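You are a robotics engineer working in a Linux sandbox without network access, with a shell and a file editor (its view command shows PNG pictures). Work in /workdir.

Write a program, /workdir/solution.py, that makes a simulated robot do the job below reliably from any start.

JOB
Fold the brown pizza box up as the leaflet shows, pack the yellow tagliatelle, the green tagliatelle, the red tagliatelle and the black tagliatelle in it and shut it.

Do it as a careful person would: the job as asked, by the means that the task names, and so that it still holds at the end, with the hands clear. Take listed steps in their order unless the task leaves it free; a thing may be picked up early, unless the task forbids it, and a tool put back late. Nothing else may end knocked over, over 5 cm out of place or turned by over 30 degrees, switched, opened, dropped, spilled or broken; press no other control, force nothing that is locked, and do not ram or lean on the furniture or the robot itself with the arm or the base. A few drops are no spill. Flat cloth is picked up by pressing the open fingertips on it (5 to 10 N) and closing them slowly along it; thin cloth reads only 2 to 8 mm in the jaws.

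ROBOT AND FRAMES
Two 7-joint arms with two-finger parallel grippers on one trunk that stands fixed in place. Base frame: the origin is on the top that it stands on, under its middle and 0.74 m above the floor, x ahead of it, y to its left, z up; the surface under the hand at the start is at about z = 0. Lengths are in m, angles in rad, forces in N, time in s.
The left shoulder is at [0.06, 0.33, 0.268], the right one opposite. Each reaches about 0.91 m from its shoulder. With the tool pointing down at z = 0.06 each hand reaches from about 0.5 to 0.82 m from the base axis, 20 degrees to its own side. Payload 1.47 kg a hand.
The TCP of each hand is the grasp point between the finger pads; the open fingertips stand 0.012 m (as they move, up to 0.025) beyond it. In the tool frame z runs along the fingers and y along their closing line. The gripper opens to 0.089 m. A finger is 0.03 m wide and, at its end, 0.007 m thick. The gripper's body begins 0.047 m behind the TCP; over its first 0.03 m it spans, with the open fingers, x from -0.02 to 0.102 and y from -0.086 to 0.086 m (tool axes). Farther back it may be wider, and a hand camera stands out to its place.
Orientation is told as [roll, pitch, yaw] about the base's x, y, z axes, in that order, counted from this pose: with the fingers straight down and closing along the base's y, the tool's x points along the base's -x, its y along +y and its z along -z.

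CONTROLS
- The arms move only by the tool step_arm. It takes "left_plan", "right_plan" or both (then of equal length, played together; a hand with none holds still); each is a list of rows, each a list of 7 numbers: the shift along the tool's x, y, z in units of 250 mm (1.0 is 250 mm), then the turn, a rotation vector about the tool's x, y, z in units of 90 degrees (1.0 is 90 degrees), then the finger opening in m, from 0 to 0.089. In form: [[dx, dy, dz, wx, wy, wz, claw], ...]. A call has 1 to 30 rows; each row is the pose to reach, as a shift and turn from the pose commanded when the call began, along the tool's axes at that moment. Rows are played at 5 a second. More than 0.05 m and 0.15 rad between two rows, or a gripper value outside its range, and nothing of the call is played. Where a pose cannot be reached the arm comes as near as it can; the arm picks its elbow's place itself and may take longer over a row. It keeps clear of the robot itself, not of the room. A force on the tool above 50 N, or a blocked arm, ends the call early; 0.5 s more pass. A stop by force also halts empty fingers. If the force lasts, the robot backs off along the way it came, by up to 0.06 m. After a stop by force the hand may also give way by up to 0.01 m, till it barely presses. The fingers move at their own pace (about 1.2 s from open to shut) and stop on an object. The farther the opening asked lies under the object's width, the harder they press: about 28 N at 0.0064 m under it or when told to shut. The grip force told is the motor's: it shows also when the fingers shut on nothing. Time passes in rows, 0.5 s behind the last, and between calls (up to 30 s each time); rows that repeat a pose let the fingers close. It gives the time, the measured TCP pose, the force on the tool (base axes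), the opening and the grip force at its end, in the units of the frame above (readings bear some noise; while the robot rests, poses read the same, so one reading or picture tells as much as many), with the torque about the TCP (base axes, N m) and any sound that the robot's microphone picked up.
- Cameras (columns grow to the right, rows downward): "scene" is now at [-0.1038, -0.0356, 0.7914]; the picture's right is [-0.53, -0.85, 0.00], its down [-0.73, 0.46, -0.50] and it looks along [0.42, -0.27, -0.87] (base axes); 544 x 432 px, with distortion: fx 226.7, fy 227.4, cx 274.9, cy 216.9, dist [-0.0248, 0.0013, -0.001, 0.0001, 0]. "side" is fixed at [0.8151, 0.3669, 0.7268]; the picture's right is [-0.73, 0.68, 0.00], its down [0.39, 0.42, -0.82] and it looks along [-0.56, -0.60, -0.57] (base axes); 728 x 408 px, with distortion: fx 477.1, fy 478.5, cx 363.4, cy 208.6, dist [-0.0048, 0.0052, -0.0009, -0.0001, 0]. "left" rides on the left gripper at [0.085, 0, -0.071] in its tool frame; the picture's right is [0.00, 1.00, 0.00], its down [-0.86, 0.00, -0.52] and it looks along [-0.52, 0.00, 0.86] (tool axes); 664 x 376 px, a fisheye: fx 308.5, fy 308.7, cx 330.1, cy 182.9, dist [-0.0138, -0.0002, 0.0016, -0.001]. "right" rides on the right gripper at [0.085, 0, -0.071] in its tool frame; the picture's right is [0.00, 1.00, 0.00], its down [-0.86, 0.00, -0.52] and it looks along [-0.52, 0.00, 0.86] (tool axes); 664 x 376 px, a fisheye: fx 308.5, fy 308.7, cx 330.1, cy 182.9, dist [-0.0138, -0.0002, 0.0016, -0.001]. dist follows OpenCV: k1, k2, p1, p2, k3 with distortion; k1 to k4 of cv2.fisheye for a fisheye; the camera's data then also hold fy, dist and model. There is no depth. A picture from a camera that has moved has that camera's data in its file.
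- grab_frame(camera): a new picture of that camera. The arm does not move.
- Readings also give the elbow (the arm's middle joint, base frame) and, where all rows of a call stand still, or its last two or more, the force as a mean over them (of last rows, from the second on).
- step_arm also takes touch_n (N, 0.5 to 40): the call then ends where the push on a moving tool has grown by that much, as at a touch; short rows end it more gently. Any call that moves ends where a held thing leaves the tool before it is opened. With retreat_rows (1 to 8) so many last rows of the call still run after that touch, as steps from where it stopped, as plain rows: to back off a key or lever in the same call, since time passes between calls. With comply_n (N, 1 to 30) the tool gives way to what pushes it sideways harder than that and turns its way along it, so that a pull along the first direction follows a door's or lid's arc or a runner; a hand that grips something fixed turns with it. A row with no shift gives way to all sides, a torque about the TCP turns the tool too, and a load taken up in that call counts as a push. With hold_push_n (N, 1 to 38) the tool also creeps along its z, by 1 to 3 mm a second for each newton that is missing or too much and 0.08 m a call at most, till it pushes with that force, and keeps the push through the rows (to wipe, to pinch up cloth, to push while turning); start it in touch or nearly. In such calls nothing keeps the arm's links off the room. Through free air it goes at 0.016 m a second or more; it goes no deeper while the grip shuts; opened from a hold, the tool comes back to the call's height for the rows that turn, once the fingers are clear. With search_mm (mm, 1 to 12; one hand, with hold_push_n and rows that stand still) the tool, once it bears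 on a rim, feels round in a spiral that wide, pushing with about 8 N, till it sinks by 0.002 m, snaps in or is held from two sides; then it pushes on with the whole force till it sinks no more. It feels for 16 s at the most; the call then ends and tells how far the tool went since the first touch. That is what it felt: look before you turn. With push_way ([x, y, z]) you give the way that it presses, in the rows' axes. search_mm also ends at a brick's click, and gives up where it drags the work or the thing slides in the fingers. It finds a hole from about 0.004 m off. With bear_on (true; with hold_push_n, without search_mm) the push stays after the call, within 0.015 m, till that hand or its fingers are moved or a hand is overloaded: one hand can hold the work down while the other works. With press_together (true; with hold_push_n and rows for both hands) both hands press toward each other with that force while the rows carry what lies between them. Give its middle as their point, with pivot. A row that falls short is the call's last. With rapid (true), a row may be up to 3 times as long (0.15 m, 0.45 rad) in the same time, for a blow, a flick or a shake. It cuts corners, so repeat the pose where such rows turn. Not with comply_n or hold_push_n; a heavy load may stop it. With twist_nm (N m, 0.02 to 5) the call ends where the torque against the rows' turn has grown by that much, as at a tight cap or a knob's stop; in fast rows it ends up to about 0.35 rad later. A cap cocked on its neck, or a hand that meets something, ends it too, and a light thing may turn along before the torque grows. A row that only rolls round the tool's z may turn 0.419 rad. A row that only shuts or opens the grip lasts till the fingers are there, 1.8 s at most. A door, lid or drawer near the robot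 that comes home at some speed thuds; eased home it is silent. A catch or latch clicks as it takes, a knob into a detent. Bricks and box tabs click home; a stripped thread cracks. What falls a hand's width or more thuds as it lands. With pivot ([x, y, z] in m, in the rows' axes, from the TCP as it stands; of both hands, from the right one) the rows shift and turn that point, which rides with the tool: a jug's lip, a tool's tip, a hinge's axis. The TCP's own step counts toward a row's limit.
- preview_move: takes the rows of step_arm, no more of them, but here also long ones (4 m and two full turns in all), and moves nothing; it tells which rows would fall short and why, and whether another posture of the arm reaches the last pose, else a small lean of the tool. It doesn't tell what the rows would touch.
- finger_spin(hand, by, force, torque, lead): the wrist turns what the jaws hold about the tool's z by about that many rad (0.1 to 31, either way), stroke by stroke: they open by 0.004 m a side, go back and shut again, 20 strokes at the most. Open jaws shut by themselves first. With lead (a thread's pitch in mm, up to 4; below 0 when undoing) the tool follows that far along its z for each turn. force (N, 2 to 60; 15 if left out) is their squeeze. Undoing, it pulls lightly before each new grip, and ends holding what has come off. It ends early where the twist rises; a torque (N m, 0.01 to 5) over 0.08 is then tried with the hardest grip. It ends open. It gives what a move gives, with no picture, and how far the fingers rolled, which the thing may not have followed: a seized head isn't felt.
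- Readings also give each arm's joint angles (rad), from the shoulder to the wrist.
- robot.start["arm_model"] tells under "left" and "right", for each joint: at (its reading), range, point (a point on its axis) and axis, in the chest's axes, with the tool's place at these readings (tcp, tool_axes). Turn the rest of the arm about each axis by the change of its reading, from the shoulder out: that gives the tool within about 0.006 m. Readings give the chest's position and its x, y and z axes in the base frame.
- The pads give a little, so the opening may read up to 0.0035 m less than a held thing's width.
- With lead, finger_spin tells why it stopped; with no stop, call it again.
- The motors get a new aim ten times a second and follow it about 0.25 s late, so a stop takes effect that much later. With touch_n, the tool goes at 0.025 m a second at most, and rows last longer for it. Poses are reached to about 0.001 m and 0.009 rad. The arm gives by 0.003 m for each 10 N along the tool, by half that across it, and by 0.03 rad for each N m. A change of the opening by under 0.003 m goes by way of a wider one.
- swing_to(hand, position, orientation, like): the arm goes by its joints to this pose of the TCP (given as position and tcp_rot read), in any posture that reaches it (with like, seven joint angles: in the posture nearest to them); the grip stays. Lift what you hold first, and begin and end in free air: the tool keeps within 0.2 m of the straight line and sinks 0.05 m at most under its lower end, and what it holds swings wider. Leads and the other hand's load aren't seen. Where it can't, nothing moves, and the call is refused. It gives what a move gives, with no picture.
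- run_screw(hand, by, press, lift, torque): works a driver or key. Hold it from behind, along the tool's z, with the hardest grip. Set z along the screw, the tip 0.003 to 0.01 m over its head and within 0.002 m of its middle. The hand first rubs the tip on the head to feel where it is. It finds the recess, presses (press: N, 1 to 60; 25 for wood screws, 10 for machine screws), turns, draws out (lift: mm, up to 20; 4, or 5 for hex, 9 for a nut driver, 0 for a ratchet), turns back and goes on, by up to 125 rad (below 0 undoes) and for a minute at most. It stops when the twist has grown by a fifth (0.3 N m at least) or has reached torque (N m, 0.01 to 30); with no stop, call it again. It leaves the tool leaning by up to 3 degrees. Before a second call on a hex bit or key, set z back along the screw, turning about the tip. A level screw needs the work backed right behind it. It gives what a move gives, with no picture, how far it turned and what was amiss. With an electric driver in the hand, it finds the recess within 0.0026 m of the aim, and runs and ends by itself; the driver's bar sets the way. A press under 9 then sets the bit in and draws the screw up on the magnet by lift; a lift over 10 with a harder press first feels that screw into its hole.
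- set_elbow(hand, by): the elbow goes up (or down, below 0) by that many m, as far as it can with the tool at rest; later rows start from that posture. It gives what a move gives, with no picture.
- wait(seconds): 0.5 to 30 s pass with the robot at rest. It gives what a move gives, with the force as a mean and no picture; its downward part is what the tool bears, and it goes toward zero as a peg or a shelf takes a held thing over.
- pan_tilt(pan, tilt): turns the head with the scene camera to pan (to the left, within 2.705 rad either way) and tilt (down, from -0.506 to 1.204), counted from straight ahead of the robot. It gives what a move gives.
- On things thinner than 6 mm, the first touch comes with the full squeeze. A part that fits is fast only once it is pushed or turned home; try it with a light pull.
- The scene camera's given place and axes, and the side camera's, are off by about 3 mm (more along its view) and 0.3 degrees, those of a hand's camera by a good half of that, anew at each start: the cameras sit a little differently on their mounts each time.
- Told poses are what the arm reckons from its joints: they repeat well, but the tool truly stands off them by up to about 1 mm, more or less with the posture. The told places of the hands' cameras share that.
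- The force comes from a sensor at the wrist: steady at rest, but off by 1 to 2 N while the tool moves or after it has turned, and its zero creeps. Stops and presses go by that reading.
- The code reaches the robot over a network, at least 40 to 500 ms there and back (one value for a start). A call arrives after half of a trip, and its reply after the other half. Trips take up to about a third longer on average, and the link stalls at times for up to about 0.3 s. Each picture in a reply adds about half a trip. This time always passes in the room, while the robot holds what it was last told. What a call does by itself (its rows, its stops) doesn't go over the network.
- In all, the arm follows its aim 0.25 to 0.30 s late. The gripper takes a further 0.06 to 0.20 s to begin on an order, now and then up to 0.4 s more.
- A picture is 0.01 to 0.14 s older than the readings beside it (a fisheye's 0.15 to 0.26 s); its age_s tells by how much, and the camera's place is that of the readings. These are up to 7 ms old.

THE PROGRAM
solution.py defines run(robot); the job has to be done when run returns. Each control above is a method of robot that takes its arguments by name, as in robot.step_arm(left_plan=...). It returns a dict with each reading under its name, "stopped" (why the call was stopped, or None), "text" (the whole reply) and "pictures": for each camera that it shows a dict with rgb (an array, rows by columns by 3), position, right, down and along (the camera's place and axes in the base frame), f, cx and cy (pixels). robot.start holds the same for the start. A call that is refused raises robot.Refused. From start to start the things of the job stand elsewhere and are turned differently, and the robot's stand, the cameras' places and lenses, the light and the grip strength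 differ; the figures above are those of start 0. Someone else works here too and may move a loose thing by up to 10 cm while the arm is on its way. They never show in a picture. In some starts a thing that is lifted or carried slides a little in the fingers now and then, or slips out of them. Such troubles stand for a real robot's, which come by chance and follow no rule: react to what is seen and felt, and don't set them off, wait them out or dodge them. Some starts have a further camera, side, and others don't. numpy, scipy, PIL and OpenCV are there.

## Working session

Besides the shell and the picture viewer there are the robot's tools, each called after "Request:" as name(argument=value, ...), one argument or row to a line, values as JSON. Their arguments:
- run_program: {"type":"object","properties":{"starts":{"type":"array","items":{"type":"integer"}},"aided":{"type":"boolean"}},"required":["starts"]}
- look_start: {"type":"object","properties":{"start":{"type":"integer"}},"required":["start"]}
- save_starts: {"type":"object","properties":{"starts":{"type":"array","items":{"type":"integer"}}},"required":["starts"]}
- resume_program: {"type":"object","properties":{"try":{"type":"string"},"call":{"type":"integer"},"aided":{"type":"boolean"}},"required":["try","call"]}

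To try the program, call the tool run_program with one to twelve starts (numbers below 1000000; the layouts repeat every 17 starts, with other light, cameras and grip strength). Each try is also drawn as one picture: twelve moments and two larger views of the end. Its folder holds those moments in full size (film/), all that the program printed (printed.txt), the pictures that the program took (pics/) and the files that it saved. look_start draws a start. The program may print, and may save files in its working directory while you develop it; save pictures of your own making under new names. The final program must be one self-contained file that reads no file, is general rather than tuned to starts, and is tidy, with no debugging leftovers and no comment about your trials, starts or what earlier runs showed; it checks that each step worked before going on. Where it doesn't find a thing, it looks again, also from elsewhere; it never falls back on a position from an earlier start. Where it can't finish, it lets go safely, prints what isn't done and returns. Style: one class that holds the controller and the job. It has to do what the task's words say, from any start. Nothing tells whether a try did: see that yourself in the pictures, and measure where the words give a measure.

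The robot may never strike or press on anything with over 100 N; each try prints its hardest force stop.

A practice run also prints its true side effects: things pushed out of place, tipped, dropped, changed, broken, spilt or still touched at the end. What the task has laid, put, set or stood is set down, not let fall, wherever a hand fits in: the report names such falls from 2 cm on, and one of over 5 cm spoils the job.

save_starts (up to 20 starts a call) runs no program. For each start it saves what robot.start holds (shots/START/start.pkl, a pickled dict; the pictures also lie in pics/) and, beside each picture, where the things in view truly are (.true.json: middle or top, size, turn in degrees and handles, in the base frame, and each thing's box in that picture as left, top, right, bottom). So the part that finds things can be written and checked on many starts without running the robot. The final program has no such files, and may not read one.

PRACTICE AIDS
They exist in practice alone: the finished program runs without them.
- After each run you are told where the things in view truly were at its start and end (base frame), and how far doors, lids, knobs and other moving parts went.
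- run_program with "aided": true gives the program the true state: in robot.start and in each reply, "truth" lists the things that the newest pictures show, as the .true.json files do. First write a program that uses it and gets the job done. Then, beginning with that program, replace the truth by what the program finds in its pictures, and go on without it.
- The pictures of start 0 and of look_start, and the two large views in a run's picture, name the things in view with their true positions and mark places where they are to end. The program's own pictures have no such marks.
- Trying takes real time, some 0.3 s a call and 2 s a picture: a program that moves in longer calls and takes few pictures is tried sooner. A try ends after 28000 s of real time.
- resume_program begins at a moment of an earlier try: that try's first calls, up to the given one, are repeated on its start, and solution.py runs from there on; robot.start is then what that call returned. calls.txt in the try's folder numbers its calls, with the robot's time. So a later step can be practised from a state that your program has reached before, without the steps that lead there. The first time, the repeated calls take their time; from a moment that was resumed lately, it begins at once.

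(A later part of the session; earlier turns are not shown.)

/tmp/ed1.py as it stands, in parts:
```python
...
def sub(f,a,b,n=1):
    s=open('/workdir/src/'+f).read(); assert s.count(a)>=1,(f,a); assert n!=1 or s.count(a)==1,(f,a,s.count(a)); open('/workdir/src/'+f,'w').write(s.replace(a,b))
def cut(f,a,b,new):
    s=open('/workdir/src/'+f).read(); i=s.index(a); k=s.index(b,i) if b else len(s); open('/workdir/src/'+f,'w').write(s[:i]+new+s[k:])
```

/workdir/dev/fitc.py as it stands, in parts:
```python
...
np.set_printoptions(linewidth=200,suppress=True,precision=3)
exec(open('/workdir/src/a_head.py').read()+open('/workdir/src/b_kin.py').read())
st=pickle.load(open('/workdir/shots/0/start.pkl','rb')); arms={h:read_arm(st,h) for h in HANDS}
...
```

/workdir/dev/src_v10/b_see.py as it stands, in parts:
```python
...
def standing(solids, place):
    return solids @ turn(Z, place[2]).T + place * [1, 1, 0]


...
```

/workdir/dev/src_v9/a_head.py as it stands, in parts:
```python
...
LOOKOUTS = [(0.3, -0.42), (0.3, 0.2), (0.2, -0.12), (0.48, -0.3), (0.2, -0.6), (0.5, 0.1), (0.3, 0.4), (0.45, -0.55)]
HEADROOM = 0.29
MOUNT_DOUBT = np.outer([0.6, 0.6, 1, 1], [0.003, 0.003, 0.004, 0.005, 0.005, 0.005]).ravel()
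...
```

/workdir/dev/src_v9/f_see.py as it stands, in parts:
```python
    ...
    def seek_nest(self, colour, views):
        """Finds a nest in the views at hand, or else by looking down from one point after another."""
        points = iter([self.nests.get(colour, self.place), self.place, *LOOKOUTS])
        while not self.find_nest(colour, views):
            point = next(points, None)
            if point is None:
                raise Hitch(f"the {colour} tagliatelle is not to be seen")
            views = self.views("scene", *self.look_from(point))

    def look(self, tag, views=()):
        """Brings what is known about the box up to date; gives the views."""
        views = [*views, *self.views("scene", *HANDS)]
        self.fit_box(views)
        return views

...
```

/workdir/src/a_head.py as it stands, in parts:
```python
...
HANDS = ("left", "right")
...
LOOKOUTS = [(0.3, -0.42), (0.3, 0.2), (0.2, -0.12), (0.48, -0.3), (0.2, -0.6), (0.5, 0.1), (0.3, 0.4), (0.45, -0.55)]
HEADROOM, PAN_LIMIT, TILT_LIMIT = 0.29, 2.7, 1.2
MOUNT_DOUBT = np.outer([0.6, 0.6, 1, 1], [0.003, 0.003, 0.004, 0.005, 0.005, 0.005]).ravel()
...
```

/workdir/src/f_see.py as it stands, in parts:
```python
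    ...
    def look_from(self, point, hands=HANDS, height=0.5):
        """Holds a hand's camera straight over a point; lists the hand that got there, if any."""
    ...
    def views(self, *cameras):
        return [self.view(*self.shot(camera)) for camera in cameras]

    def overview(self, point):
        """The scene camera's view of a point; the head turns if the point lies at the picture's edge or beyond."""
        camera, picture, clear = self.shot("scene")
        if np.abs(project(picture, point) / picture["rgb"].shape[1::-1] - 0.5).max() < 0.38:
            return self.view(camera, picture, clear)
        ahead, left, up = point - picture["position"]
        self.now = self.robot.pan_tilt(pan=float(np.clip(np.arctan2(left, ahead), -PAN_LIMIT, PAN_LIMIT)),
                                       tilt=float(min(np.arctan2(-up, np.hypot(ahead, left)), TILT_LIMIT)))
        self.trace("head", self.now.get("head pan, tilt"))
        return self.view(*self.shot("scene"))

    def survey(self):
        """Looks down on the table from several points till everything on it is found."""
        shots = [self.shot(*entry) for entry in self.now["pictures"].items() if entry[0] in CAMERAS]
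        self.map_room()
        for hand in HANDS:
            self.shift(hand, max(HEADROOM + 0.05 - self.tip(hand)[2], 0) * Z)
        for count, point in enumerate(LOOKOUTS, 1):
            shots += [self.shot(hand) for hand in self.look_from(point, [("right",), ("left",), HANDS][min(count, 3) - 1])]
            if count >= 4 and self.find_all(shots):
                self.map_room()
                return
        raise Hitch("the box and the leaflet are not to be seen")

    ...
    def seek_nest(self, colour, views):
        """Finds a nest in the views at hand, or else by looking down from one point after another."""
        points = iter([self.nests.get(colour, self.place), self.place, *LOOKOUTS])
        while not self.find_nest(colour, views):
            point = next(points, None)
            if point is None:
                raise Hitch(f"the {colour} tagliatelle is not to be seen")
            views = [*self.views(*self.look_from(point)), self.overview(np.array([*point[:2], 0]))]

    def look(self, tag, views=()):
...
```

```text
truly, at the end (base frame, m): brown pizza box middle [0.271, 0.056, 0.002], turned 4.0 degrees; yellow tagliatelle middle [0.407, -0.157, 0.014], turned 54.0 degrees; brown pizza box inside top [0.271, 0.058, 0.004], turned 4.0 degrees; green tagliatelle middle [0.603, -0.365, 0.014], turned 34.0 degrees; red tagliatelle middle [0.222, -0.136, 0.026], turned 169.0 degrees; black tagliatelle middle [0.221, -0.224, 0.026], turned -151.0 degrees; brown pizza box right back ear middle [0.328, 0.156, 0.031], turned to 84.1 degrees (shut 90.0, open 0.0); brown pizza box right side middle [0.363, 0.062, 0.029], turned to 87.3 degrees (shut 90.0, open 0.0); brown pizza box lid flap middle [0.248, 0.401, 0.027], turned to 52.6 degrees (shut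 90.0, open 0.0); brown pizza box left back ear middle [0.202, 0.147, 0.03], turned to 85.9 degrees (shut 90.0, open 0.0); brown pizza box inner wall middle [0.278, -0.047, 0.055], turned to 73.0 degrees (shut 90.0, open 0.0); brown pizza box back wall middle [0.263, 0.179, 0.002], turned to -2.6 degrees (shut 90.0, open 0.0); brown pizza box left side middle [0.179, 0.05, 0.029], turned to 89.4 degrees (shut 90.0, open 0.0); brown pizza box right front ear middle [0.34, -0.033, 0.029], turned to 89.1 degrees (shut 90.0, open 0.0); brown pizza box wall top middle [0.279, -0.073, 0.046], turned to 43.6 degrees (shut 90.0, open 0.0); brown pizza box right lid wing middle [0.341, 0.305, 0.026], turned to 91.9 degrees (shut 90.0, open 0.0)
truly, parts that move: brown pizza box right front ear turns from 90 (shut) to 0 (open) degrees: -0 at the start, -27.8 to 159.6 on the way, 89.1 at the end; brown pizza box right side turns from 90 (shut) to 0 (open) degrees: 0 at the start, 0 to 148.2 on the way, 87.3 at the end; brown pizza box front wall turns from 90 (shut) to 0 (open) degrees: -0 at the start, -0.1 to 90.6 on the way, 51.7 at the end; brown pizza box wall top turns from 90 (shut) to 0 (open) degrees: -0 at the start, -0 to 80.4 on the way, 43.6 at the end; brown pizza box inner wall turns from 90 (shut) to 0 (open) degrees: -0 at the start, -0 to 129.3 on the way, 73 at the end; brown pizza box right back ear turns from 90 (shut) to 0 (open) degrees: 0 at the start, -28 to 155.2 on the way, 84.1 at the end; brown pizza box left front ear turns from 90 (shut) to 0 (open) degrees: -0 at the start, -47.7 to 161.8 on the way, 89.4 at the end; brown pizza box back wall turns from 90 (shut) to 0 (open) degrees: -0 at the start, -2.6 to 0.8 on the way, -2.6 at the end
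Not finished: could not fold the back wall.
real 1652 sim 982
rms [ 16.775 146.445 111.228]

start 120: the program crashed; ended at 958 s after 528 calls; force stops 0; side effects: none; picture: runs/072_start120/film.png
truly, at the start (base frame, m): brown pizza box middle [0.142, -0.149, 0.002], turned 6.0 degrees; yellow tagliatelle middle [0.469, -0.36, 0.014], turned 102.0 degrees; brown pizza box inside top [0.142, -0.147, 0.003], turned 6.0 degrees; green tagliatelle middle [0.559, -0.579, 0.014], turned 37.0 degrees; red tagliatelle middle [0.181, -0.47, 0.026], turned 176.0 degrees; black tagliatelle middle [0.19, -0.557, 0.026], turned -144.0 degrees; leaflet middle [0.447, -0.06, 0.133], turned -80.0 degrees; pasta board middle [0.136, -0.519, 0.006], turned -84.0 degrees; brown pizza box right side middle [0.26, -0.137, 0.002], turned to 0.0 degrees (shut 90.0, open 0.0); brown pizza box right back ear middle [0.247, -0.015, 0.002], turned to 0.0 degrees (shut 90.0, open 0.0); brown pizza box right front ear middle [0.272, -0.259, 0.002], turned to -0.0 degrees (shut 90.0, open 0.0); crumb tray middle [0.37, -0.62, 0.01], turned -3.0 degrees; brown pizza box right lid wing middle [0.225, 0.105, 0.002], turned to 0.0 degrees (shut 90.0, open 0.0); brown pizza box back wall middle [0.13, -0.027, 0.002], turned to -0.0 degrees (shut 90.0, open 0.0)
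truly, at the end (base frame, m): brown pizza box middle [0.199, 0.18, 0.002], turned -53.0 degrees; yellow tagliatelle middle [0.489, -0.326, 0.014], turned 119.0 degrees; brown pizza box inside top [0.2, 0.181, 0.003], turned -53.0 degrees; green tagliatelle middle [0.559, -0.579, 0.014], turned 37.0 degrees; red tagliatelle middle [0.168, -0.49, 0.026], turned 176.0 degrees; black tagliatelle middle [0.176, -0.577, 0.026], turned -144.0 degrees; brown pizza box right side middle [0.254, 0.106, 0.028], turned to 89.9 degrees (shut 90.0, open 0.0); brown pizza box right front ear middle [0.161, 0.074, 0.028], turned to 89.6 degrees (shut 90.0, open 0.0); brown pizza box right lid wing middle [0.447, 0.256, 0.022], turned to 90.2 degrees (shut 90.0, open 0.0); brown pizza box lid middle [0.392, 0.324, 0.002], turned to -0.0 degrees (shut 90.0, open 0.0); brown pizza box wall top middle [0.124, 0.124, 0.055], turned to 88.1 degrees (shut 90.0, open 0.0); brown pizza box inner wall middle [0.127, 0.126, 0.029], turned to 91.1 degrees (shut 90.0, open 0.0); brown pizza box front wall middle [0.121, 0.122, 0.028], turned to 89.5 degrees (shut 90.0, open 0.0); brown pizza box lid flap middle [0.473, 0.384, 0.022], turned to 65.1 degrees (shut 90.0, open 0.0); brown pizza box left lid wing middle [0.343, 0.395, 0.022], turned to 91.5 degrees (shut 90.0, open 0.0); brown pizza box back wall middle [0.298, 0.253, 0.002], turned to 0.0 degrees (shut 90.0, open 0.0)
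truly, parts that move: brown pizza box right side turns from 90 (shut) to 0 (open) degrees: 0 at the start, 0 to 148.2 on the way, 89.9 at the end; brown pizza box right back ear turns from 90 (shut) to 0 (open) degrees: 0 at the start, -28.2 to 158.8 on the way, 88.3 at the end; brown pizza box right front ear turns from 90 (shut) to 0 (open) degrees: -0 at the start, -27.8 to 164.8 on the way, 89.6 at the end; brown pizza box right lid wing turns from 90 (shut) to 0 (open) degrees: 0 at the start, 0 to 152.4 on the way, 90.2 at the end; brown pizza box back wall turns from 90 (shut) to 0 (open) degrees: -0 at the start, -0.1 to 0.5 on the way, 0 at the end; brown pizza box inner wall turns from 90 (shut) to 0 (open) degrees: -0 at the start, -0 to 109.7 on the way, 91.1 at the end; brown pizza box wall top turns from 90 (shut) to 0 (open) degrees: -0 at the start, -0 to 97 on the way, 88.1 at the end; brown pizza box front wall turns from 90 (shut) to 0 (open) degrees: -0 at the start, -0.1 to 90.5 on the way, 89.5 at the end
Traceback (most recent call last):
  File "solution.py", line 2180, in run
    j=(Aided if type(robot).__name__=='Fake' else Seeing)(robot); j.run(); print('real',round(time.time()-j.t0),'sim',round(j.now['clock']))
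                                                                  ~~~~~^^
  File "solution.py", line 2066, in run
    self.fold(names, later)
    ~~~~~~~~~^^^^^^^^^^^^^^
  File "solution.py", line 2032, in fold
    name, task, plans = self.make_room([name for name in names if name not in self.done], later)
                        ~~~~~~~~~~~~~~^^^^^^^^^^^^^^^^^^^^^^^^^^^^^^^^^^^^^^^^^^^^^^^^^^^^^^^^^^
  File "solution.py", line 1164, in make_room
    self.look("moved")
    ~~~~~~~~~^^^^^^^^^
  File "solution.py", line 2152, in look
    out=super().look(tag,views); s.dump(tag,len(out)+(tag=='inspect')); return out
  File "solution.py", line 1884, in look
    views = [*views, self.overview(standing(0.06 * Y, self.place)), *self.views(*HANDS)]
                     ~~~~~~~~~~~~~^^^^^^^^^^^^^^^^^^^^^^^^^^^^^^^^
  File "solution.py", line 1812, in overview
    self.now = self.robot.pan_tilt(pan=float(np.clip(np.arctan2(left, ahead), -PAN_LIMIT, PAN_LIMIT)),
               ~~~~~~~~~~~~~~~~~~~^^^^^^^^^^^^^^^^^^^^^^^^^^^^^^^^^^^^^^^^^^^^^^^^^^^^^^^^^^^^^^^^^^^^
Refused: no such method

start 121: the program ran to its end; ended at 790 s after 504 calls; force stops 0; side effects: none; picture: runs/072_start121/film.png
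truly, at the start (base frame, m): brown pizza box middle [0.11, -0.165, 0.002], turned 2.0 degrees; yellow tagliatelle middle [0.391, -0.491, 0.014], turned 91.0 degrees; brown pizza box inside top [0.11, -0.163, 0.003], turned 2.0 degrees; green tagliatelle middle [0.558, -0.528, 0.014], turned 1.0 degrees; red tagliatelle middle [0.14, -0.466, 0.026], turned 175.0 degrees; black tagliatelle middle [0.147, -0.554, 0.026], turned -145.0 degrees; leaflet middle [0.51, -0.165, 0.133], turned -94.0 degrees; pasta board middle [0.094, -0.514, 0.006], turned -85.0 degrees; crumb tray middle [0.37, -0.62, 0.01], turned -3.0 degrees; brown pizza box right back ear middle [0.224, -0.038, 0.002], turned to 0.0 degrees (shut 90.0, open 0.0); brown pizza box right lid wing middle [0.21, 0.084, 0.002], turned to 0.0 degrees (shut 90.0, open 0.0); brown pizza box right side middle [0.228, -0.161, 0.002], turned to 0.0 degrees (shut 90.0, open 0.0)
truly, at the end (base frame, m): brown pizza box middle [0.294, 0.054, 0.002], turned -39.0 degrees; yellow tagliatelle middle [0.346, 0.059, 0.017], turned -180.0 degrees; brown pizza box inside top [0.295, 0.056, 0.003], turned -39.0 degrees; green tagliatelle middle [0.285, 0.11, 0.017], turned 31.0 degrees; red tagliatelle middle [0.298, 0.006, 0.017], turned -36.0 degrees; black tagliatelle middle [0.24, 0.05, 0.017], turned -54.0 degrees; brown pizza box wall top middle [0.235, -0.018, 0.055], turned to 78.6 degrees (shut 90.0, open 0.0); brown pizza box inner wall middle [0.237, -0.015, 0.03], turned to 100.5 degrees (shut 90.0, open 0.0); brown pizza box front wall middle [0.233, -0.021, 0.028], turned to 89.6 degrees (shut 90.0, open 0.0); brown pizza box lid flap middle [0.24, -0.012, 0.028], turned to 86.5 degrees (shut 90.0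, open 0.0); brown pizza box right front ear middle [0.283, -0.057, 0.028], turned to 89.6 degrees (shut 90.0, open 0.0); brown pizza box back wall middle [0.356, 0.13, 0.028], turned to 87.9 degrees (shut 90.0, open 0.0); brown pizza box left back ear middle [0.305, 0.166, 0.028], turned to 89.5 degrees (shut 90.0, open 0.0); brown pizza box left front ear middle [0.187, 0.021, 0.028], turned to 89.6 degrees (shut 90.0, open 0.0); brown pizza box lid middle [0.298, 0.06, 0.053], turned to 93.3 degrees (shut 90.0, open 0.0); brown pizza box right back ear middle [0.401, 0.087, 0.028], turned to 90.1 degrees (shut 90.0, open 0.0)
truly, parts that move: brown pizza box right back ear turns from 90 (shut) to 0 (open) degrees: 0 at the start, -24.8 to 158.4 on the way, 90.1 at the end; brown pizza box right lid wing turns from 90 (shut) to 0 (open) degrees: 0 at the start, 0 to 151.7 on the way, 89.5 at the end; brown pizza box right side turns from 90 (shut) to 0 (open) degrees: 0 at the start, 0 to 146.7 on the way, 89.5 at the end; brown pizza box right front ear turns from 90 (shut) to 0 (open) degrees: -0 at the start, -24.4 to 153.1 on the way, 89.6 at the end; brown pizza box back wall turns from 90 (shut) to 0 (open) degrees: -0 at the start, -0.2 to 90.5 on the way, 87.9 at the end; brown pizza box front wall turns from 90 (shut) to 0 (open) degrees: -0 at the start, -0.2 to 90.6 on the way, 89.6 at the end; brown pizza box inner wall turns from 90 (shut) to 0 (open) degrees: -0 at the start, -0 to 127.1 on the way, 100.5 at the end; brown pizza box wall top turns from 90 (shut) to 0 (open) degrees: -0 at the start, -0.3 to 80.7 on the way, 78.6 at the end
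The box is folded, packed and shut.
real 1242 sim 788
rms [2.221 1.164 0.204]

start 124: the program ran to its end; ended at 849 s after 576 calls; force stops 0; side effects: none; picture: runs/072_start124/film.png
truly, at the start (base frame, m): brown pizza box middle [0.167, -0.132, 0.002], turned -3.0 degrees; yellow tagliatelle middle [0.384, -0.414, 0.014], turned 77.0 degrees; brown pizza box inside top [0.167, -0.13, 0.003], turned -3.0 degrees; green tagliatelle middle [0.505, -0.682, 0.014], turned 15.0 degrees; red tagliatelle middle [0.173, -0.475, 0.026], turned -178.0 degrees; black tagliatelle middle [0.192, -0.561, 0.026], turned -138.0 degrees; leaflet middle [0.431, -0.055, 0.133], turned -92.0 degrees; pasta board middle [0.134, -0.528, 0.006], turned -78.0 degrees; brown pizza box right back ear middle [0.291, -0.016, 0.002], turned to 0.0 degrees (shut 90.0, open 0.0); brown pizza box right side middle [0.285, -0.138, 0.002], turned to 0.0 degrees (shut 90.0, open 0.0); crumb tray middle [0.37, -0.62, 0.01], turned -3.0 degrees; brown pizza box right lid wing middle [0.288, 0.107, 0.002], turned to 0.0 degrees (shut 90.0, open 0.0); brown pizza box right front ear middle [0.279, -0.261, 0.002], turned to -0.0 degrees (shut 90.0, open 0.0); brown pizza box back wall middle [0.174, -0.009, 0.002], turned to -0.0 degrees (shut 90.0, open 0.0); brown pizza box lid middle [0.18, 0.109, 0.002], turned to 0.0 degrees (shut 90.0, open 0.0); brown pizza box front wall middle [0.161, -0.255, 0.002], turned to -0.0 degrees (shut 90.0, open 0.0)
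truly, at the end (base frame, m): brown pizza box middle [0.218, -0.061, 0.002], turned -5.0 degrees; yellow tagliatelle middle [0.264, -0.023, 0.017], turned 167.0 degrees; brown pizza box inside top [0.219, -0.06, 0.003], turned -5.0 degrees; green tagliatelle middle [0.185, -0.019, 0.017], turned 15.0 degrees; red tagliatelle middle [0.258, -0.102, 0.017], turned -29.0 degrees; brown pizza box back wall middle [0.227, 0.036, 0.028], turned to 87.7 degrees (shut 90.0, open 0.0); brown pizza box right back ear middle [0.288, 0.027, 0.028], turned to 89.5 degrees (shut 90.0, open 0.0); brown pizza box left back ear middle [0.164, 0.037, 0.028], turned to 89.5 degrees (shut 90.0, open 0.0); brown pizza box lid middle [0.219, -0.054, 0.052], turned to 93.5 degrees (shut 90.0, open 0.0); brown pizza box right lid wing middle [0.306, -0.065, 0.031], turned to 89.6 degrees (shut 90.0, open 0.0); leaflet middle [0.446, -0.054, 0.133], turned -95.0 degrees; brown pizza box right side middle [0.31, -0.069, 0.028], turned to 89.9 degrees (shut 90.0, open 0.0); brown pizza box left lid wing middle [0.133, -0.05, 0.032], turned to 91.7 degrees (shut 90.0, open 0.0); brown pizza box left side middle [0.127, -0.053, 0.028], turned to 89.5 degrees (shut 90.0, open 0.0); brown pizza box wall top middle [0.21, -0.154, 0.055], turned to 88.3 degrees (shut 90.0, open 0.0); brown pizza box inner wall middle [0.211, -0.151, 0.029], turned to 90.9 degrees (shut 90.0, open 0.0)
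truly, parts that move: brown pizza box right back ear turns from 90 (shut) to 0 (open) degrees: 0 at the start, -27 to 156.8 on the way, 89.5 at the end; brown pizza box right side turns from 90 (shut) to 0 (open) degrees: 0 at the start, 0 to 147.5 on the way, 89.9 at the end; brown pizza box right lid wing turns from 90 (shut) to 0 (open) degrees: 0 at the start, 0 to 151.8 on the way, 89.6 at the end; brown pizza box right front ear turns from 90 (shut) to 0 (open) degrees: -0 at the start, -26.6 to 162.9 on the way, 89.6 at the end; brown pizza box back wall turns from 90 (shut) to 0 (open) degrees: -0 at the start, -0.3 to 90.5 on the way, 87.7 at the end; brown pizza box lid turns from 90 (shut) to 0 (open) degrees: 0 at the start, -3 to 93.5 on the way, 93.5 at the end; brown pizza box front wall turns from 90 (shut) to 0 (open) degrees: -0 at the start, -0.2 to 90.6 on the way, 89.5 at the end; brown pizza box inner wall turns from 90 (shut) to 0 (open) degrees: -0 at the start, -0 to 129.1 on the way, 90.9 at the end
The box is folded, packed and shut.
real 1463 sim 848
rms [1.422 1.636 0.162]

start 126: the program crashed; ended at 193 s after 121 calls; force stops 0; side effects: none; picture: runs/072_start126/film.png
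truly, at the start (base frame, m): brown pizza box middle [0.123, -0.159, 0.002], turned 5.0 degrees; yellow tagliatelle middle [0.472, -0.533, 0.014], turned 110.0 degrees; brown pizza box inside top [0.123, -0.157, 0.003], turned 5.0 degrees; green tagliatelle middle [0.576, -0.663, 0.014], turned -10.0 degrees; red tagliatelle middle [0.178, -0.489, 0.026], turned 158.0 degrees; black tagliatelle middle [0.159, -0.575, 0.026], turned -162.0 degrees; leaflet middle [0.475, -0.168, 0.133], turned -81.0 degrees; brown pizza box right back ear middle [0.229, -0.026, 0.002], turned to 0.0 degrees (shut 90.0, open 0.0); brown pizza box right side middle [0.241, -0.148, 0.002], turned to 0.0 degrees (shut 90.0, open 0.0); pasta board middle [0.12, -0.521, 0.006], turned -102.0 degrees; brown pizza box right lid wing middle [0.208, 0.095, 0.002], turned to 0.0 degrees (shut 90.0, open 0.0); brown pizza box right front ear middle [0.252, -0.27, 0.002], turned to -0.0 degrees (shut 90.0, open 0.0); brown pizza box back wall middle [0.112, -0.036, 0.002], turned to -0.0 degrees (shut 90.0, open 0.0)
truly, at the end (base frame, m): brown pizza box middle [0.357, 0.219, 0.002], turned -74.0 degrees; yellow tagliatelle middle [0.472, -0.533, 0.014], turned 110.0 degrees; brown pizza box inside top [0.358, 0.22, 0.003], turned -74.0 degrees; green tagliatelle middle [0.576, -0.663, 0.014], turned -10.0 degrees; red tagliatelle middle [0.178, -0.489, 0.026], turned 158.0 degrees; black tagliatelle middle [0.159, -0.575, 0.026], turned -162.0 degrees; brown pizza box left side middle [0.332, 0.308, 0.028], turned to 87.8 degrees (shut 90.0, open 0.0); brown pizza box left back ear middle [0.446, 0.35, 0.028], turned to -17.6 degrees (shut 90.0, open 0.0); brown pizza box left front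 ear middle [0.213, 0.284, 0.028], turned to -17.6 degrees (shut 90.0, open 0.0); brown pizza box back wall middle [0.475, 0.253, 0.002], turned to 0.0 degrees (shut 90.0, open 0.0); brown pizza box front wall middle [0.238, 0.186, 0.002], turned to 0.1 degrees (shut 90.0, open 0.0); brown pizza box right back ear middle [0.468, 0.179, 0.034], turned to 83.9 degrees (shut 90.0, open 0.0); brown pizza box right side middle [0.383, 0.125, 0.027], turned to 76.7 degrees (shut 90.0, open 0.0); brown pizza box wall top middle [0.209, 0.178, 0.002], turned to 0.0 degrees (shut 90.0, open 0.0); brown pizza box inner wall middle [0.181, 0.17, 0.002], turned to -0.0 degrees (shut 90.0, open 0.0); brown pizza box right front ear middle [0.267, 0.088, 0.026], turned to -9.1 degrees (shut 90.0, open 0.0)
truly, parts that move: brown pizza box right back ear turns from 90 (shut) to 0 (open) degrees: 0 at the start, -24.7 to 151.7 on the way, 83.9 at the end; brown pizza box right side turns from 90 (shut) to 0 (open) degrees: 0 at the start, 0 to 146.7 on the way, 76.7 at the end; brown pizza box right lid wing turns from 90 (shut) to 0 (open) degrees: 0 at the start, 0 to 0 on the way, 0 at the end; brown pizza box right front ear turns from 90 (shut) to 0 (open) degrees: -0 at the start, -24.4 to -0 on the way, -9.1 at the end; brown pizza box back wall turns from 90 (shut) to 0 (open) degrees: -0 at the start, -0.2 to 0.1 on the way, 0 at the end; brown pizza box inner wall turns from 90 (shut) to 0 (open) degrees: -0 at the start, -0 to -0 on the way, -0 at the end; brown pizza box front wall turns from 90 (shut) to 0 (open) degrees: -0 at the start, -0 to 0.6 on the way, 0.1 at the end; brown pizza box wall top turns from 90 (shut) to 0 (open) degrees: -0 at the start, -0 to -0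 on the way, 0 at the end
Traceback (most recent call last):
  File "solution.py", line 2180, in run
    j=(Aided if type(robot).__name__=='Fake' else Seeing)(robot); j.run(); print('real',round(time.time()-j.t0),'sim',round(j.now['clock']))
                                                                  ~~~~~^^
  File "solution.py", line 2066, in run
    self.fold(names, later)
    ~~~~~~~~~^^^^^^^^^^^^^^
  File "solution.py", line 2032, in fold
    name, task, plans = self.make_room([name for name in names if name not in self.done], later)
                        ~~~~~~~~~~~~~~^^^^^^^^^^^^^^^^^^^^^^^^^^^^^^^^^^^^^^^^^^^^^^^^^^^^^^^^^^
  File "solution.py", line 1164, in make_room
    self.look("moved")
    ~~~~~~~~~^^^^^^^^^
  File "solution.py", line 2152, in look
    out=super().look(tag,views); s.dump(tag,len(out)+(tag=='inspect')); return out
  File "solution.py", line 1884, in look
    views = [*views, self.overview(standing(0.06 * Y, self.place)), *self.views(*HANDS)]
                     ~~~~~~~~~~~~~^^^^^^^^^^^^^^^^^^^^^^^^^^^^^^^^
  File "solution.py", line 1812, in overview
    self.now = self.robot.pan_tilt(pan=float(np.clip(np.arctan2(left, ahead), -PAN_LIMIT, PAN_LIMIT)),
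               ~~~~~~~~~~~~~~~~~~~^^^^^^^^^^^^^^^^^^^^^^^^^^^^^^^^^^^^^^^^^^^^^^^^^^^^^^^^^^^^^^^^^^^^
Refused: no such method
```

```bash
cd /workdir && cat > /tmp/e.py <<'E'
exec(open('/tmp/ed1.py').read())
cut('f_see.py','    def overview(self, point):','    def survey(self):','')
sub('f_see.py','''            views = [*self.views(*self.look_from(point)), self.overview(np.array([*point[:2], 0]))]
''','''            views = self.views("scene", *self.look_from(point))
''')
sub('f_see.py','''views = [*views, self.overview(standing(0.06 * Y, self.place)), *self.views(*HANDS)]''','''views = [*views, *self.views("scene", *HANDS)]''')
sub('a_head.py','HEADROOM, PAN_LIMIT, TILT_LIMIT = 0.29, 2.7, 1.2','HEADROOM = 0.29')
E
python /tmp/e.py; dev/mk.sh dev/x0.py; echo == 123; grep -v "candidate\|nest \|grasp\|press" runs/072_start123/trace.txt | awk '$1>760' | cut -c1-190 | head -60; echo == 125; grep -E "STEP|!|slide|drag|click|CLICK" runs/072_start125/trace.txt | cut -c1-190 | head -70
```

```text
== 123
775 pick green 1.12 right 0
796 !  look 41 before put    BAD LS 109/90
801 put 0.89 over 0.3 [-0.7  0.5  0.5] 0.0536
803 !  look 42 packed    BAD LS 109/90
803 here red 0.34
816 pick red 0.94 right -0.55
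833 !  look 43 before put    BAD LS 109/90
838 put 0.27 over 0.4 [ 0.1 -0.1  0.9] 0.054
840 !  look 44 packed    BAD LS 109/90
840 here black 0.62
855 pick black 1.51 right 0.3
872 ! SWING right None [-0.253 -0.001  0.252 -0.004  0.009  0.006 -0.008] [0.6 1.4 0.1]
872 !  look 45 before put    BAD LS 109/90
877 put 1.17 over 0.3 [0.1 0.1 0.7] 0.054
880 !  look 46 packed    BAD LS 109/90
880 here lid 5.44
889 slide 1.83 right 1 [  -0.25     0.05  -165.858] 12
889 !  look 47 before slide    BAD LS 109/90
904 ! STOP right  ['retched; short by 0.005 m and 0.035 rad)'] F [-2. -0.  0.] at [-0.428  0.06   0.041] from [-47.  45.   0.] to [46. 15.  0.] 
904 ! HITCH the right arm was stopped
906 ! STOP right  [' stretched; short by 0.02 m and 0.0 rad)'] F [-1. -1. -0.] at [-0.427  0.059  0.07 ] from [ 1. -1. 30.] to [ 0.  0. 69.] 
915 lookout [-0.246 -0.188  0.   ] right 6 0.77
922 lookout [-0.211  0.17   0.   ] left 6 0.55
922 !  look 48 inspect WT=79 moved [34.  38.4 59.3] ERR [ -22.3  208.1 -175.1] BAD BW -9/24 LS 109/90
922 here None inf
935 slide 1.21 left 1 [ -0.2     0.05  163.725] 4
935 !  look 49 before slide  moved [-15.  -21.   -5.8] ERR [  3.4 210.6 179.1] BAD BW -9/24 LS 109/90
935 !  look 50 moved   ERR [  5.  210.2 178.3] BAD BW -10/24 LS 109/90
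935 here None inf
943 slide 0.57 left 1 [ -0.19    0.03  177.142] 5
943 !  look 51 before slide   ERR [  4.3 210.1 178.5] BAD BW -10/24 LS 109/90
958 !  look 52 moved IW=103 BW=-22 L=-10 LF=49 LLW=84 moved [-22.3 -41.  -28.7] ERR [ -21.6  158.3 -160.9] BAD BW -66/-22 L -1/-10 LF 66/49 LS 109/90
958 here None inf
958 ! HITCH there is no room to work on the box
1008 lookout [-0.129  0.125  0.   ] right 6 0.65
1013 lookout [-0.317 -0.181  0.   ] right 0 0.75
1013 !  look 53 inspect  moved [118.7  11.6 -12.4] ERR [166.6  63.6 175.1] BAD BW -226/-22 L 71/-10 LF 66/49 LS 109/90
1013 here None inf
1013 ! HITCH there is no room to work on the box
1024 lookout [0.017 0.116 0.   ] left 0 0.16
1027 lookout [-0.232 -0.143  0.   ] right 0 0.61
1027 !  look 54 inspect  moved [ 79.3 -26.3  -2.8] ERR [244.7  93.  172.3] BAD BW -254/-22 L 95/-10 LF 66/49 LS 109/90
1027 here None inf
1027 ! HITCH there is no room to work on the box
1036 lookout [0.102 0.084 0.   ] left 0 0.14
1042 lookout [-0.16  -0.163  0.   ] right 6 0.79
1042 !  look 55 inspect  moved [-1221.     -0.1   116.2] ERR [-704.1 -675.4  -71.5] BAD BW -254/-22 L 95/-10 LF 66/49 LS 109/90
1042 here None inf
1042 ! HITCH there is no room to work on the box
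== 125
27 STEP right side 2.44 left 30 [-0.108  0.03   0.027]
67 slide 0.67 left 1 [0.26  0.13  9.139] 1
67  look 3 before slide    
85 STEP left side 2.25 right 33 [0.055 0.031 0.03 ]
120 STEP left front ear 1.45 right 7 [0.061 0.066 0.031]
128 ! STOP right stopped in ): the force on the tool passed its limit at 50 N (the reading [] F [0. 0. 1.] at [ 0.22  -0.015  0.02 ] from [ 89. -13. -71.] to [ 77.  63. -79.] in row 11 (lef
128 ! HITCH the right arm was stopped
139 !  look 8 inspect RFE=-1 LFE=3 moved [20.  15.2  6.5]  
155 slide 1.71 right 0.65 [0.278 0.297 3.995] 5
155  look 9 before slide    
177 STEP left front ear 2.59 right 9 [0.061 0.066 0.031]
195 !  look 12 after RFE=-1 LS=89 LFE=10 moved [32.8 63.1 -0.7]  
204 !  look 13 inspect    
215 slide 0.87 left 1 [  0.27    0.38  -16.747] 4
215  look 14 before slide    
235 ! SWING left None [-0.182  0.005  0.18  -0.     0.022 -0.    -0.017] [-0.8  0.2  0.3]
237 STEP right back ear 1.55 left 12 [ 0.052 -0.068  0.031]
260 STEP right front ear 1.68 right 10 [0.052 0.068 0.031]
299 STEP left back ear 2.45 left 4 [ 0.055 -0.06   0.027]
333 slide 1.17 right 1 [ 0.27   0.2   12.621] 8
333  look 22 before slide    
361 STEP left front ear 2.31 right 6 [ 0.055 -0.06   0.027]
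392 slide 0.32 right 1 [0.23  0.14  2.271] 4
392  look 26 before slide    
410 STEP inner wall 2.61 right 0 [0.027 0.071 0.03 ]
432 ! STOP right stopped in d): the held thing left the tool; the commanded pose is now th [] F [ 0. -1.  1.] at [0.231 0.04  0.059] from [ -0. -27. -17.] to [  1. -24. -18.] in row 18 (rig
455   click WT=80 IW=100 RS=89 F [-1. -1. 39.]
462 !  look 29 after  moved [-8.1  1.  -4.2]  
472 STEP lid flap 1.73 left 9 [0.06  0.173 0.027]
514 slide 1.96 left 0.4 [  0.26    0.535 -74.576] 32
514  look 32 before slide    
536 slide 0.96 left 1 [   0.06     0.54  -124.448] 3
536  look 34 before slide    
555 STEP right lid wing 1.45 right 33 [-0.06   0.255  0.03 ]
590 STEP left lid wing 1.42 left 9 [0.03  0.287 0.03 ]
634 slide 2.2 left 1 [  0.24    0.29  -13.793] 12
634  look 40 before slide    
650 ! STOP left  ["bot's body; short by 0.01 m and 0.0 rad)"] F [-0.  1.  0.] at [0.217 0.569 0.02 ] from [-292.  -50.   -0.] to [-293.  -60.    0.] 
650 ! HITCH the left arm was stopped
660 !  look 41 inspect WT=78 LLW=90 moved [  44.3 -210.6   14.5] ERR [-137.5    3.7  -95.7] 
670 slide 0.39 right 1 [   0.25     0.32  -179.472] 5
670 !  look 42 before slide  moved [135.2 -38.2   6.6] ERR [  2.9  -1.3 -89. ] 
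670 !  look 43 moved   ERR [  2.5  -0.8 -89.5] 
682 slide 1.23 right 1 [   0.26     0.28  -173.351] 4
682 !  look 44 before slide   ERR [  3.3  -1.7 -89.9] 
692 !  look 45 moved WT=76 IW=102 LS=91 moved [-11.    4.3 -24.1] ERR [  -0.8  -12.  -114.7] 
704 slide 0.69 right 1 [   0.25     0.36  -177.465] 4
704 !  look 46 before slide  moved [258.   28.4 -67.2] ERR [  3.  247.5 178.3] 
704 !  look 47 moved   ERR [  3.4 247.3 178.2] 
717 slide 1.03 right 0.2 [   0.419    0.37  -264.719] 3
717 !  look 48 before slide  moved [-1.8  0.3  1.8] ERR [  3.6 245.6 179.9] 
726 !  look 49 moved RS=91 moved [ -4.6 -25.7  -5.4] ERR [ -17.6  171.5 -174. ] 
737 slide 1.54 right 1 [   0.25    0.3  -180.12] 5
737 !  look 50 before slide  moved [ 69.5 -32.1  -8.3] ERR [  5.8 243.9 177.9] 
737 !  look 51 moved   ERR [  3.9 243.6 178.2] 
752 drag 0.74 right [   0.44     0.31  -278.125]
752 !  look 52 before drag  moved [ 2.5 -6.7 -0.8] ERR [ 11.4 246.7 177.2] 
762 !  look 53 moved WT=75 IW=104 moved [45.2  7.1  0.5] ERR [  8.3 247.9 177.6] 
777 slide 1.59 right 0.2 [   0.393    0.29  -278.476] 5
777 !  look 54 before slide  moved [-21.5   7.   -0. ] ERR [  3.6 225.8 177.6] 
777 !  look 55 moved   ERR [  2.8 224.8 177.8] 
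791 slide 4.39 left 0.2 [   0.375    0.319 -273.179] 2
791 !  look 56 before slide   ERR [  4.6 228.  179.1] 
797 ! STOP left stopped in : the held thing left the tool; the commanded pose is now the  [] F [-0.  1.  0.] at [0.332 0.413 0.026] from [-98.  -0.   1.] to [-100.    0.    0.] in row 7 (lef
800 !  look 57 moved LLW=93 moved [130.1  90.1  10.9] ERR [  6.6 272.9 179.4] 
813 slide 0.85 left 1 [   0.26     0.45  -312.267] 5
813 !  look 58 before slide L=18 LF=61 moved [-41.3 -10.   -4.2] ERR [  4.6 224.4 177.4] BAD L 0/18
813 !  look 59 moved   ERR [  4.8 223.8 177.6] BAD L 0/18
822 slide 0.88 right 1 [   0.26     0.3   -176.291] 10
822 !  look 60 before slide   ERR [  4.6 226.1 177. ] BAD L 0/18
```

```bash
cd /workdir && for s in 120 139 140 124 133 121; do echo == $s; grep -E "!|CLICK" runs/072_start$s/trace.txt | grep -v "nest error" | grep -vE "look .*(before|moved|after|packed) +([A-Z]+=-?[0-9]+ ?)* *(BAD [RL]S [0-9/]+ ?)+$" | sed -E 's/stopped in [a-z]*\)?: the//; s/; the commanded pose.*\] F/ F/; s/ from \[.*//; s/ +/ /g' | cut -c1-150 | head -24; done; grep -h "roll\|click" runs/072_start*/trace.txt | grep -E "FW=(89|9.)|click" | cut -c1-90
```

```text
== 120
235 ! look 12 after LS=84 LBE=20 moved [ 47.3 -36.8 -5.3] 
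247 ! look 13 inspect 
283 ! look 16 before right back ear BAD LBE 44/20
301 ! look 17 after RS=78 RBE=89 BAD LBE 44/20
315 ! look 18 before slide BAD LBE 44/20
325 ! look 19 moved RS=88 BAD RS 77/88 LBE 44/20
340 ! look 20 before right front ear BAD RS 77/88 LBE 44/20
369 ! look 21 after RS=86 RFE=97 BAD LBE 44/20
381 ! look 22 before slide BAD LBE 44/20
391 ! look 23 moved RS=88 BAD LBE 44/20
400 ! look 24 before left front ear BAD LBE 44/20
422 ! look 25 after LS=85 LFE=20 moved [-0.1 61.7 3.5] BAD LBE 44/20
434 ! look 26 inspect BAD LBE 44/20
450 ! look 27 before slide BAD LBE 44/20
461 ! look 28 moved BAD LBE 44/20
476 ! look 29 before left back ear BAD LBE 44/20
612 ! NO ROUTE
728 NO CLICK WT=80 IW=85 F [ 1. -0. 41.]
752 ! look 38 after IW=91 moved [-15.3 -3.7 -3.9] 
943 ! SWING right None [-0.173 -0.001 0.171 0.004 0.02 -0.006 -0.019] [0.1 0.4 0. ]
== 139
346 ! look 21 before left front ear BAD LS 80/90
412 ! STOP right held thing left the tool F [-2. 3. 5.] at [-0.233 -0.028 0.06 ]
440 NO CLICK WT=71 IW=109 F [-1. -0. 45.]
457 ! look 24 after moved [ 4.9 -2.4 3.5] 
516 ! SWING right None [-0.172 0.001 0.172 -0.003 0.01 0.002 -0.006] [-0.1 -0.8 -0.2]
552 ! look 29 before left lid wing ERR [0.5 3.5 0.2] 
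600 ! STOP left force on the tool passed its limit at 50 N (the readings [] F [-5. 5. 3.] at [-0.173 0.131 0.001]
600 ! HITCH the left arm was stopped
616 ! look 32 inspect 
715 ! SWING left None [-0.151 -0.006 0.152 0.003 0.027 -0.002 -0.02 ] [ 2.2 -2.8 -1.7]
887 ! NO ROUTE
1000 ! look 52 after BAD WT 81/92 IW 99/87
1011 ! look 53 inspect BAD WT 81/92 IW 99/87
== 140
70 ! look 4 moved moved [14.1 24.2 5.8] 
183 ! STOP right force on the tool passed its limit at 50 N (the reading [] F [0. 0. 1.] at [-0.237 -0.097 0. ]
183 ! HITCH the right arm was stopped
201 ! look 10 inspect 
332 ! look 19 before left front ear BAD RS 80/90
372 ! look 21 before slide BAD RS 80/90
392 ! look 23 before right back ear BAD RS 80/90
496 ! STOP right ['s posture; short by 0.0 m and 0.052 rad)'] F [ 2. -1. 1.] at [-0.345 0.024 0.027]
510 ! look 28 after moved [-9.6 4.1 -4.8] 
528 ! BY ROWS right
530 ! BY ROWS right
655 ! look 37 before lid flap ERR [-3.8 0.9 -0.3] 
685 ! look 38 after LF=66 ERR [-4.2 0.9 -0.4] 
760 ! look 42 after BW=24 L=4 ERR [-4.5 -0.6 -0.6] 
785 ! NO ROUTE
785 ! NO ROUTE
785 ! NO ROUTE
785 ! NO ROUTE
785 ! NO ROUTE
785 ! NO ROUTE
785 ! NO ROUTE
785 ! NO ROUTE
785 ! NO ROUTE
785 ! HITCH the arm found no way to the box
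== 124
24 ! NO ROUTE
24 ! NO ROUTE
24 ! NO ROUTE
24 ! NO ROUTE
24 ! HITCH the arms found no way to the box
47 ! look 1 inspect 
77 ! look 3 moved moved [ 1.7 -18.6 1.1] 
447 ! STOP right held thing left the tool F [-2. -1. -0.] at [ 0.21 -0.002 0.064]
695 ! look 41 after BW=18 RLW=90 BAD L 4/15
718 ! look 42 before put BAD L 1/15
725 ! look 43 packed BAD L 2/15
772 ! look 47 packed BAD L 7/-2
788 ! look 48 before put BAD L 7/-2
794 ! look 49 packed BAD L 7/-2
803 ! look 50 before lid BAD L 6/-2
839 ! look 51 after BAD IW 99/91
848 ! look 52 inspect BAD IW 99/91
== 133
13 ! look 0 survey ERR [-4.6 -0.8 0.1] 
44 ! look 2 moved moved [-5.7 3.1 6.2] 
368 ! STOP right ['s posture; short by 0.0 m and 0.052 rad)'] F [0. 1. 1.] at [ 0.267 -0.037 0.025]
381 ! look 20 after moved [-6.4 -3.4 -5.2] 
630 ! look 34 after L=-1 BAD BW 15/-0
694 ! HITCH it is not where it was
729 ! HITCH it is not where it was
748 ! look 43 before put ERR [4. 0.2 0.3] 
756 ! look 44 packed ERR [4.2 0.3 0.3] 
838 ! look 49 inspect 
== 121
142 ! SWING right None [ 0.458 -0.005 -0.46 0.003 -0.015 -0.002 0.009] [ 0. -0.4 0.3]
146 ! SWING right None [ 0.459 -0.005 -0.459 0.001 -0.017 -0.002 0.012] [ 0.5 -0.1 0.3]
151 ! SWING right None [ 0.459 -0.005 -0.459 0.001 -0.017 -0.002 0.012] [0.7 0. 0.4]
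154 ! SWING right None [ 0.458 -0.005 -0.459 0.001 -0.017 -0.002 0.012] [0.9 0.2 0.5]
154 ! HITCH the arms found no way to the box
174 ! look 7 inspect 
336 ! look 18 before slide ERR [-3.5 0.6 -0. ] 
385 ! STOP right held thing left the tool F [ 0. -1. 2.] at [ 0.307 -0.033 0.061]
411 ! look 21 after moved [-6.4 -1.9 -4.1] ERR [-3.7 -0.9 -0.3] 
600 ! look 31 after L=2 RLW=90 BAD BW 24/37
779 ! look 41 after ERR [-5.4 -0.5 -0.2] 
788 ! look 42 inspect ERR [-5.7 1.5 0.2] 
706   roll FW=89 WT=97 IW=63 RS=90 RFE=90 LS=90 LFE=90 F [-5.  8. 15.]
744   click WT=88 IW=93 F [-2.  1. 37.]
390   roll FW=90 WT=38 IW=127 LFE=90 F [0. 3. 5.]
404   click WT=81 IW=100 RS=89 F [-2. -5. 36.]
425   roll FW=91 WT=38 IW=130 LFE=90 F [1. 1. 7.]
441   click WT=80 IW=100 RFE=90 F [ 2. -3. 38.]
454   roll FW=90 WT=38 IW=129 RS=89 RFE=90 LFE=90 F [0. 3. 5.]
466   click WT=80 IW=100 LS=89 F [-1. -3. 38.]
440   roll FW=90 WT=36 IW=129 RFE=90 LFE=90 F [-0.  3.  6.]
455   click WT=80 IW=100 RS=89 F [-1. -1. 39.]
360   roll FW=91 WT=43 IW=127 RS=89 LFE=90 F [-2.  3.  6.]
374   click WT=80 IW=100 RFE=90 F [-1. -5. 33.]
418   roll FW=91 WT=41 IW=129 RFE=90 LFE=90 F [-1.  1.  9.]
450   click WT=81 IW=99 F [-0. -1. 39.]
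489   roll FW=91 WT=38 IW=130 LS=90 LFE=90 F [2. 2. 8.]
503   click WT=81 IW=100 F [ 2. -4. 35.]
```

```bash
cd /workdir && grep -E "STEP|slide|drag|here" runs/072_start120/trace.txt | grep -v look | cut -c1-80 | tr '\n' '|'; echo; for s in 121 124 133 139 140; do python - <<E
import re
c=[l.split() for l in open('runs/072_start$s/calls.txt') if l[0].isdigit()]
print($s,len(c),sum(x[3]=='grab_frame' for x in c))
E
done
```

```text
15 here None inf|44 drag 0.49 left [ 0.16  -0.11   5.809]|55 here right side 2.48|72 STEP right side 2.48 right 42 [-0.116  0.024  0.031]|107 here None inf|120 slide 0.69 right 1 [ 0.22  -0.16  15.903] 3|130 here left side 2.29|140 STEP left side 2.29 left 9 [0.027 0.025 0.029]|176 here right back ear 3.12|194 slide 0.76 left 1 [ 0.26  -0.24  23.295] 5|205 here left back ear 1.79|217 STEP left back ear 1.79 left 9 [ 0.005 -0.067  0.028]|247 here left back ear 2.28|261 slide 1.92 right 1 [ 0.29  -0.36  37.469] 1|272 here right back ear 0.76|283 STEP right back ear 0.76 left 10 [ 0.052 -0.068  0.031]|301 here left front ear 2.96|315 slide 0.76 right 1 [ 0.29  -0.34  27.347] 2|325 here right front ear 3.1|340 STEP right front ear 3.1 right 14 [0.052 0.068 0.031]|369 here left front ear 4.16|381 slide 0.62 left 1 [ 0.31  -0.36  36.463] 3|391 here left front ear 1.82|400 STEP left front ear 1.82 right 15 [0.055 0.06  0.027]|434 here left front ear 4.12|450 slide 0.85 left 1 [ 0.27  -0.26  20.273] 4|461 here left back ear 2.39|476 STEP left back ear 2.39 left 9 [ 0.005 -0.067  0.031]|496 here None inf|534 slide 1.45 left 1 [ 0.23   0.    10.382] 14|550 here left front ear 4.35|584 STEP left front ear 4.35 right 9 [0.005 0.067 0.031]|612 here None inf|642 slide 2.06 left 1 [ 0.29  -0.32  20.579] 19|659 here inner wall 2.13|670 STEP inner wall 2.13 right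 1 [0.    0.079 0.028]|752 here lid flap 1.37|766 STEP lid flap 1.37 right 30 [0.007 0.166 0.031]|800 here left lid wing 1.68|816 STEP left lid wing 1.68 left 21 [0.06  0.248 0.031]|849 here None inf|864 slide 1.85 right 1 [  0.18    0.12  -33.676] 15|884 here right lid wing 2.72|899 STEP right lid wing 2.72 left 22 [-0.02   0.189  0.03 ]|933 here back wall 2.26|945 slide 0.44 right 1 [  0.2     0.18  -53.114] 5|
121 504 160
124 576 190
133 534 181
139 623 194
140 683 212
```

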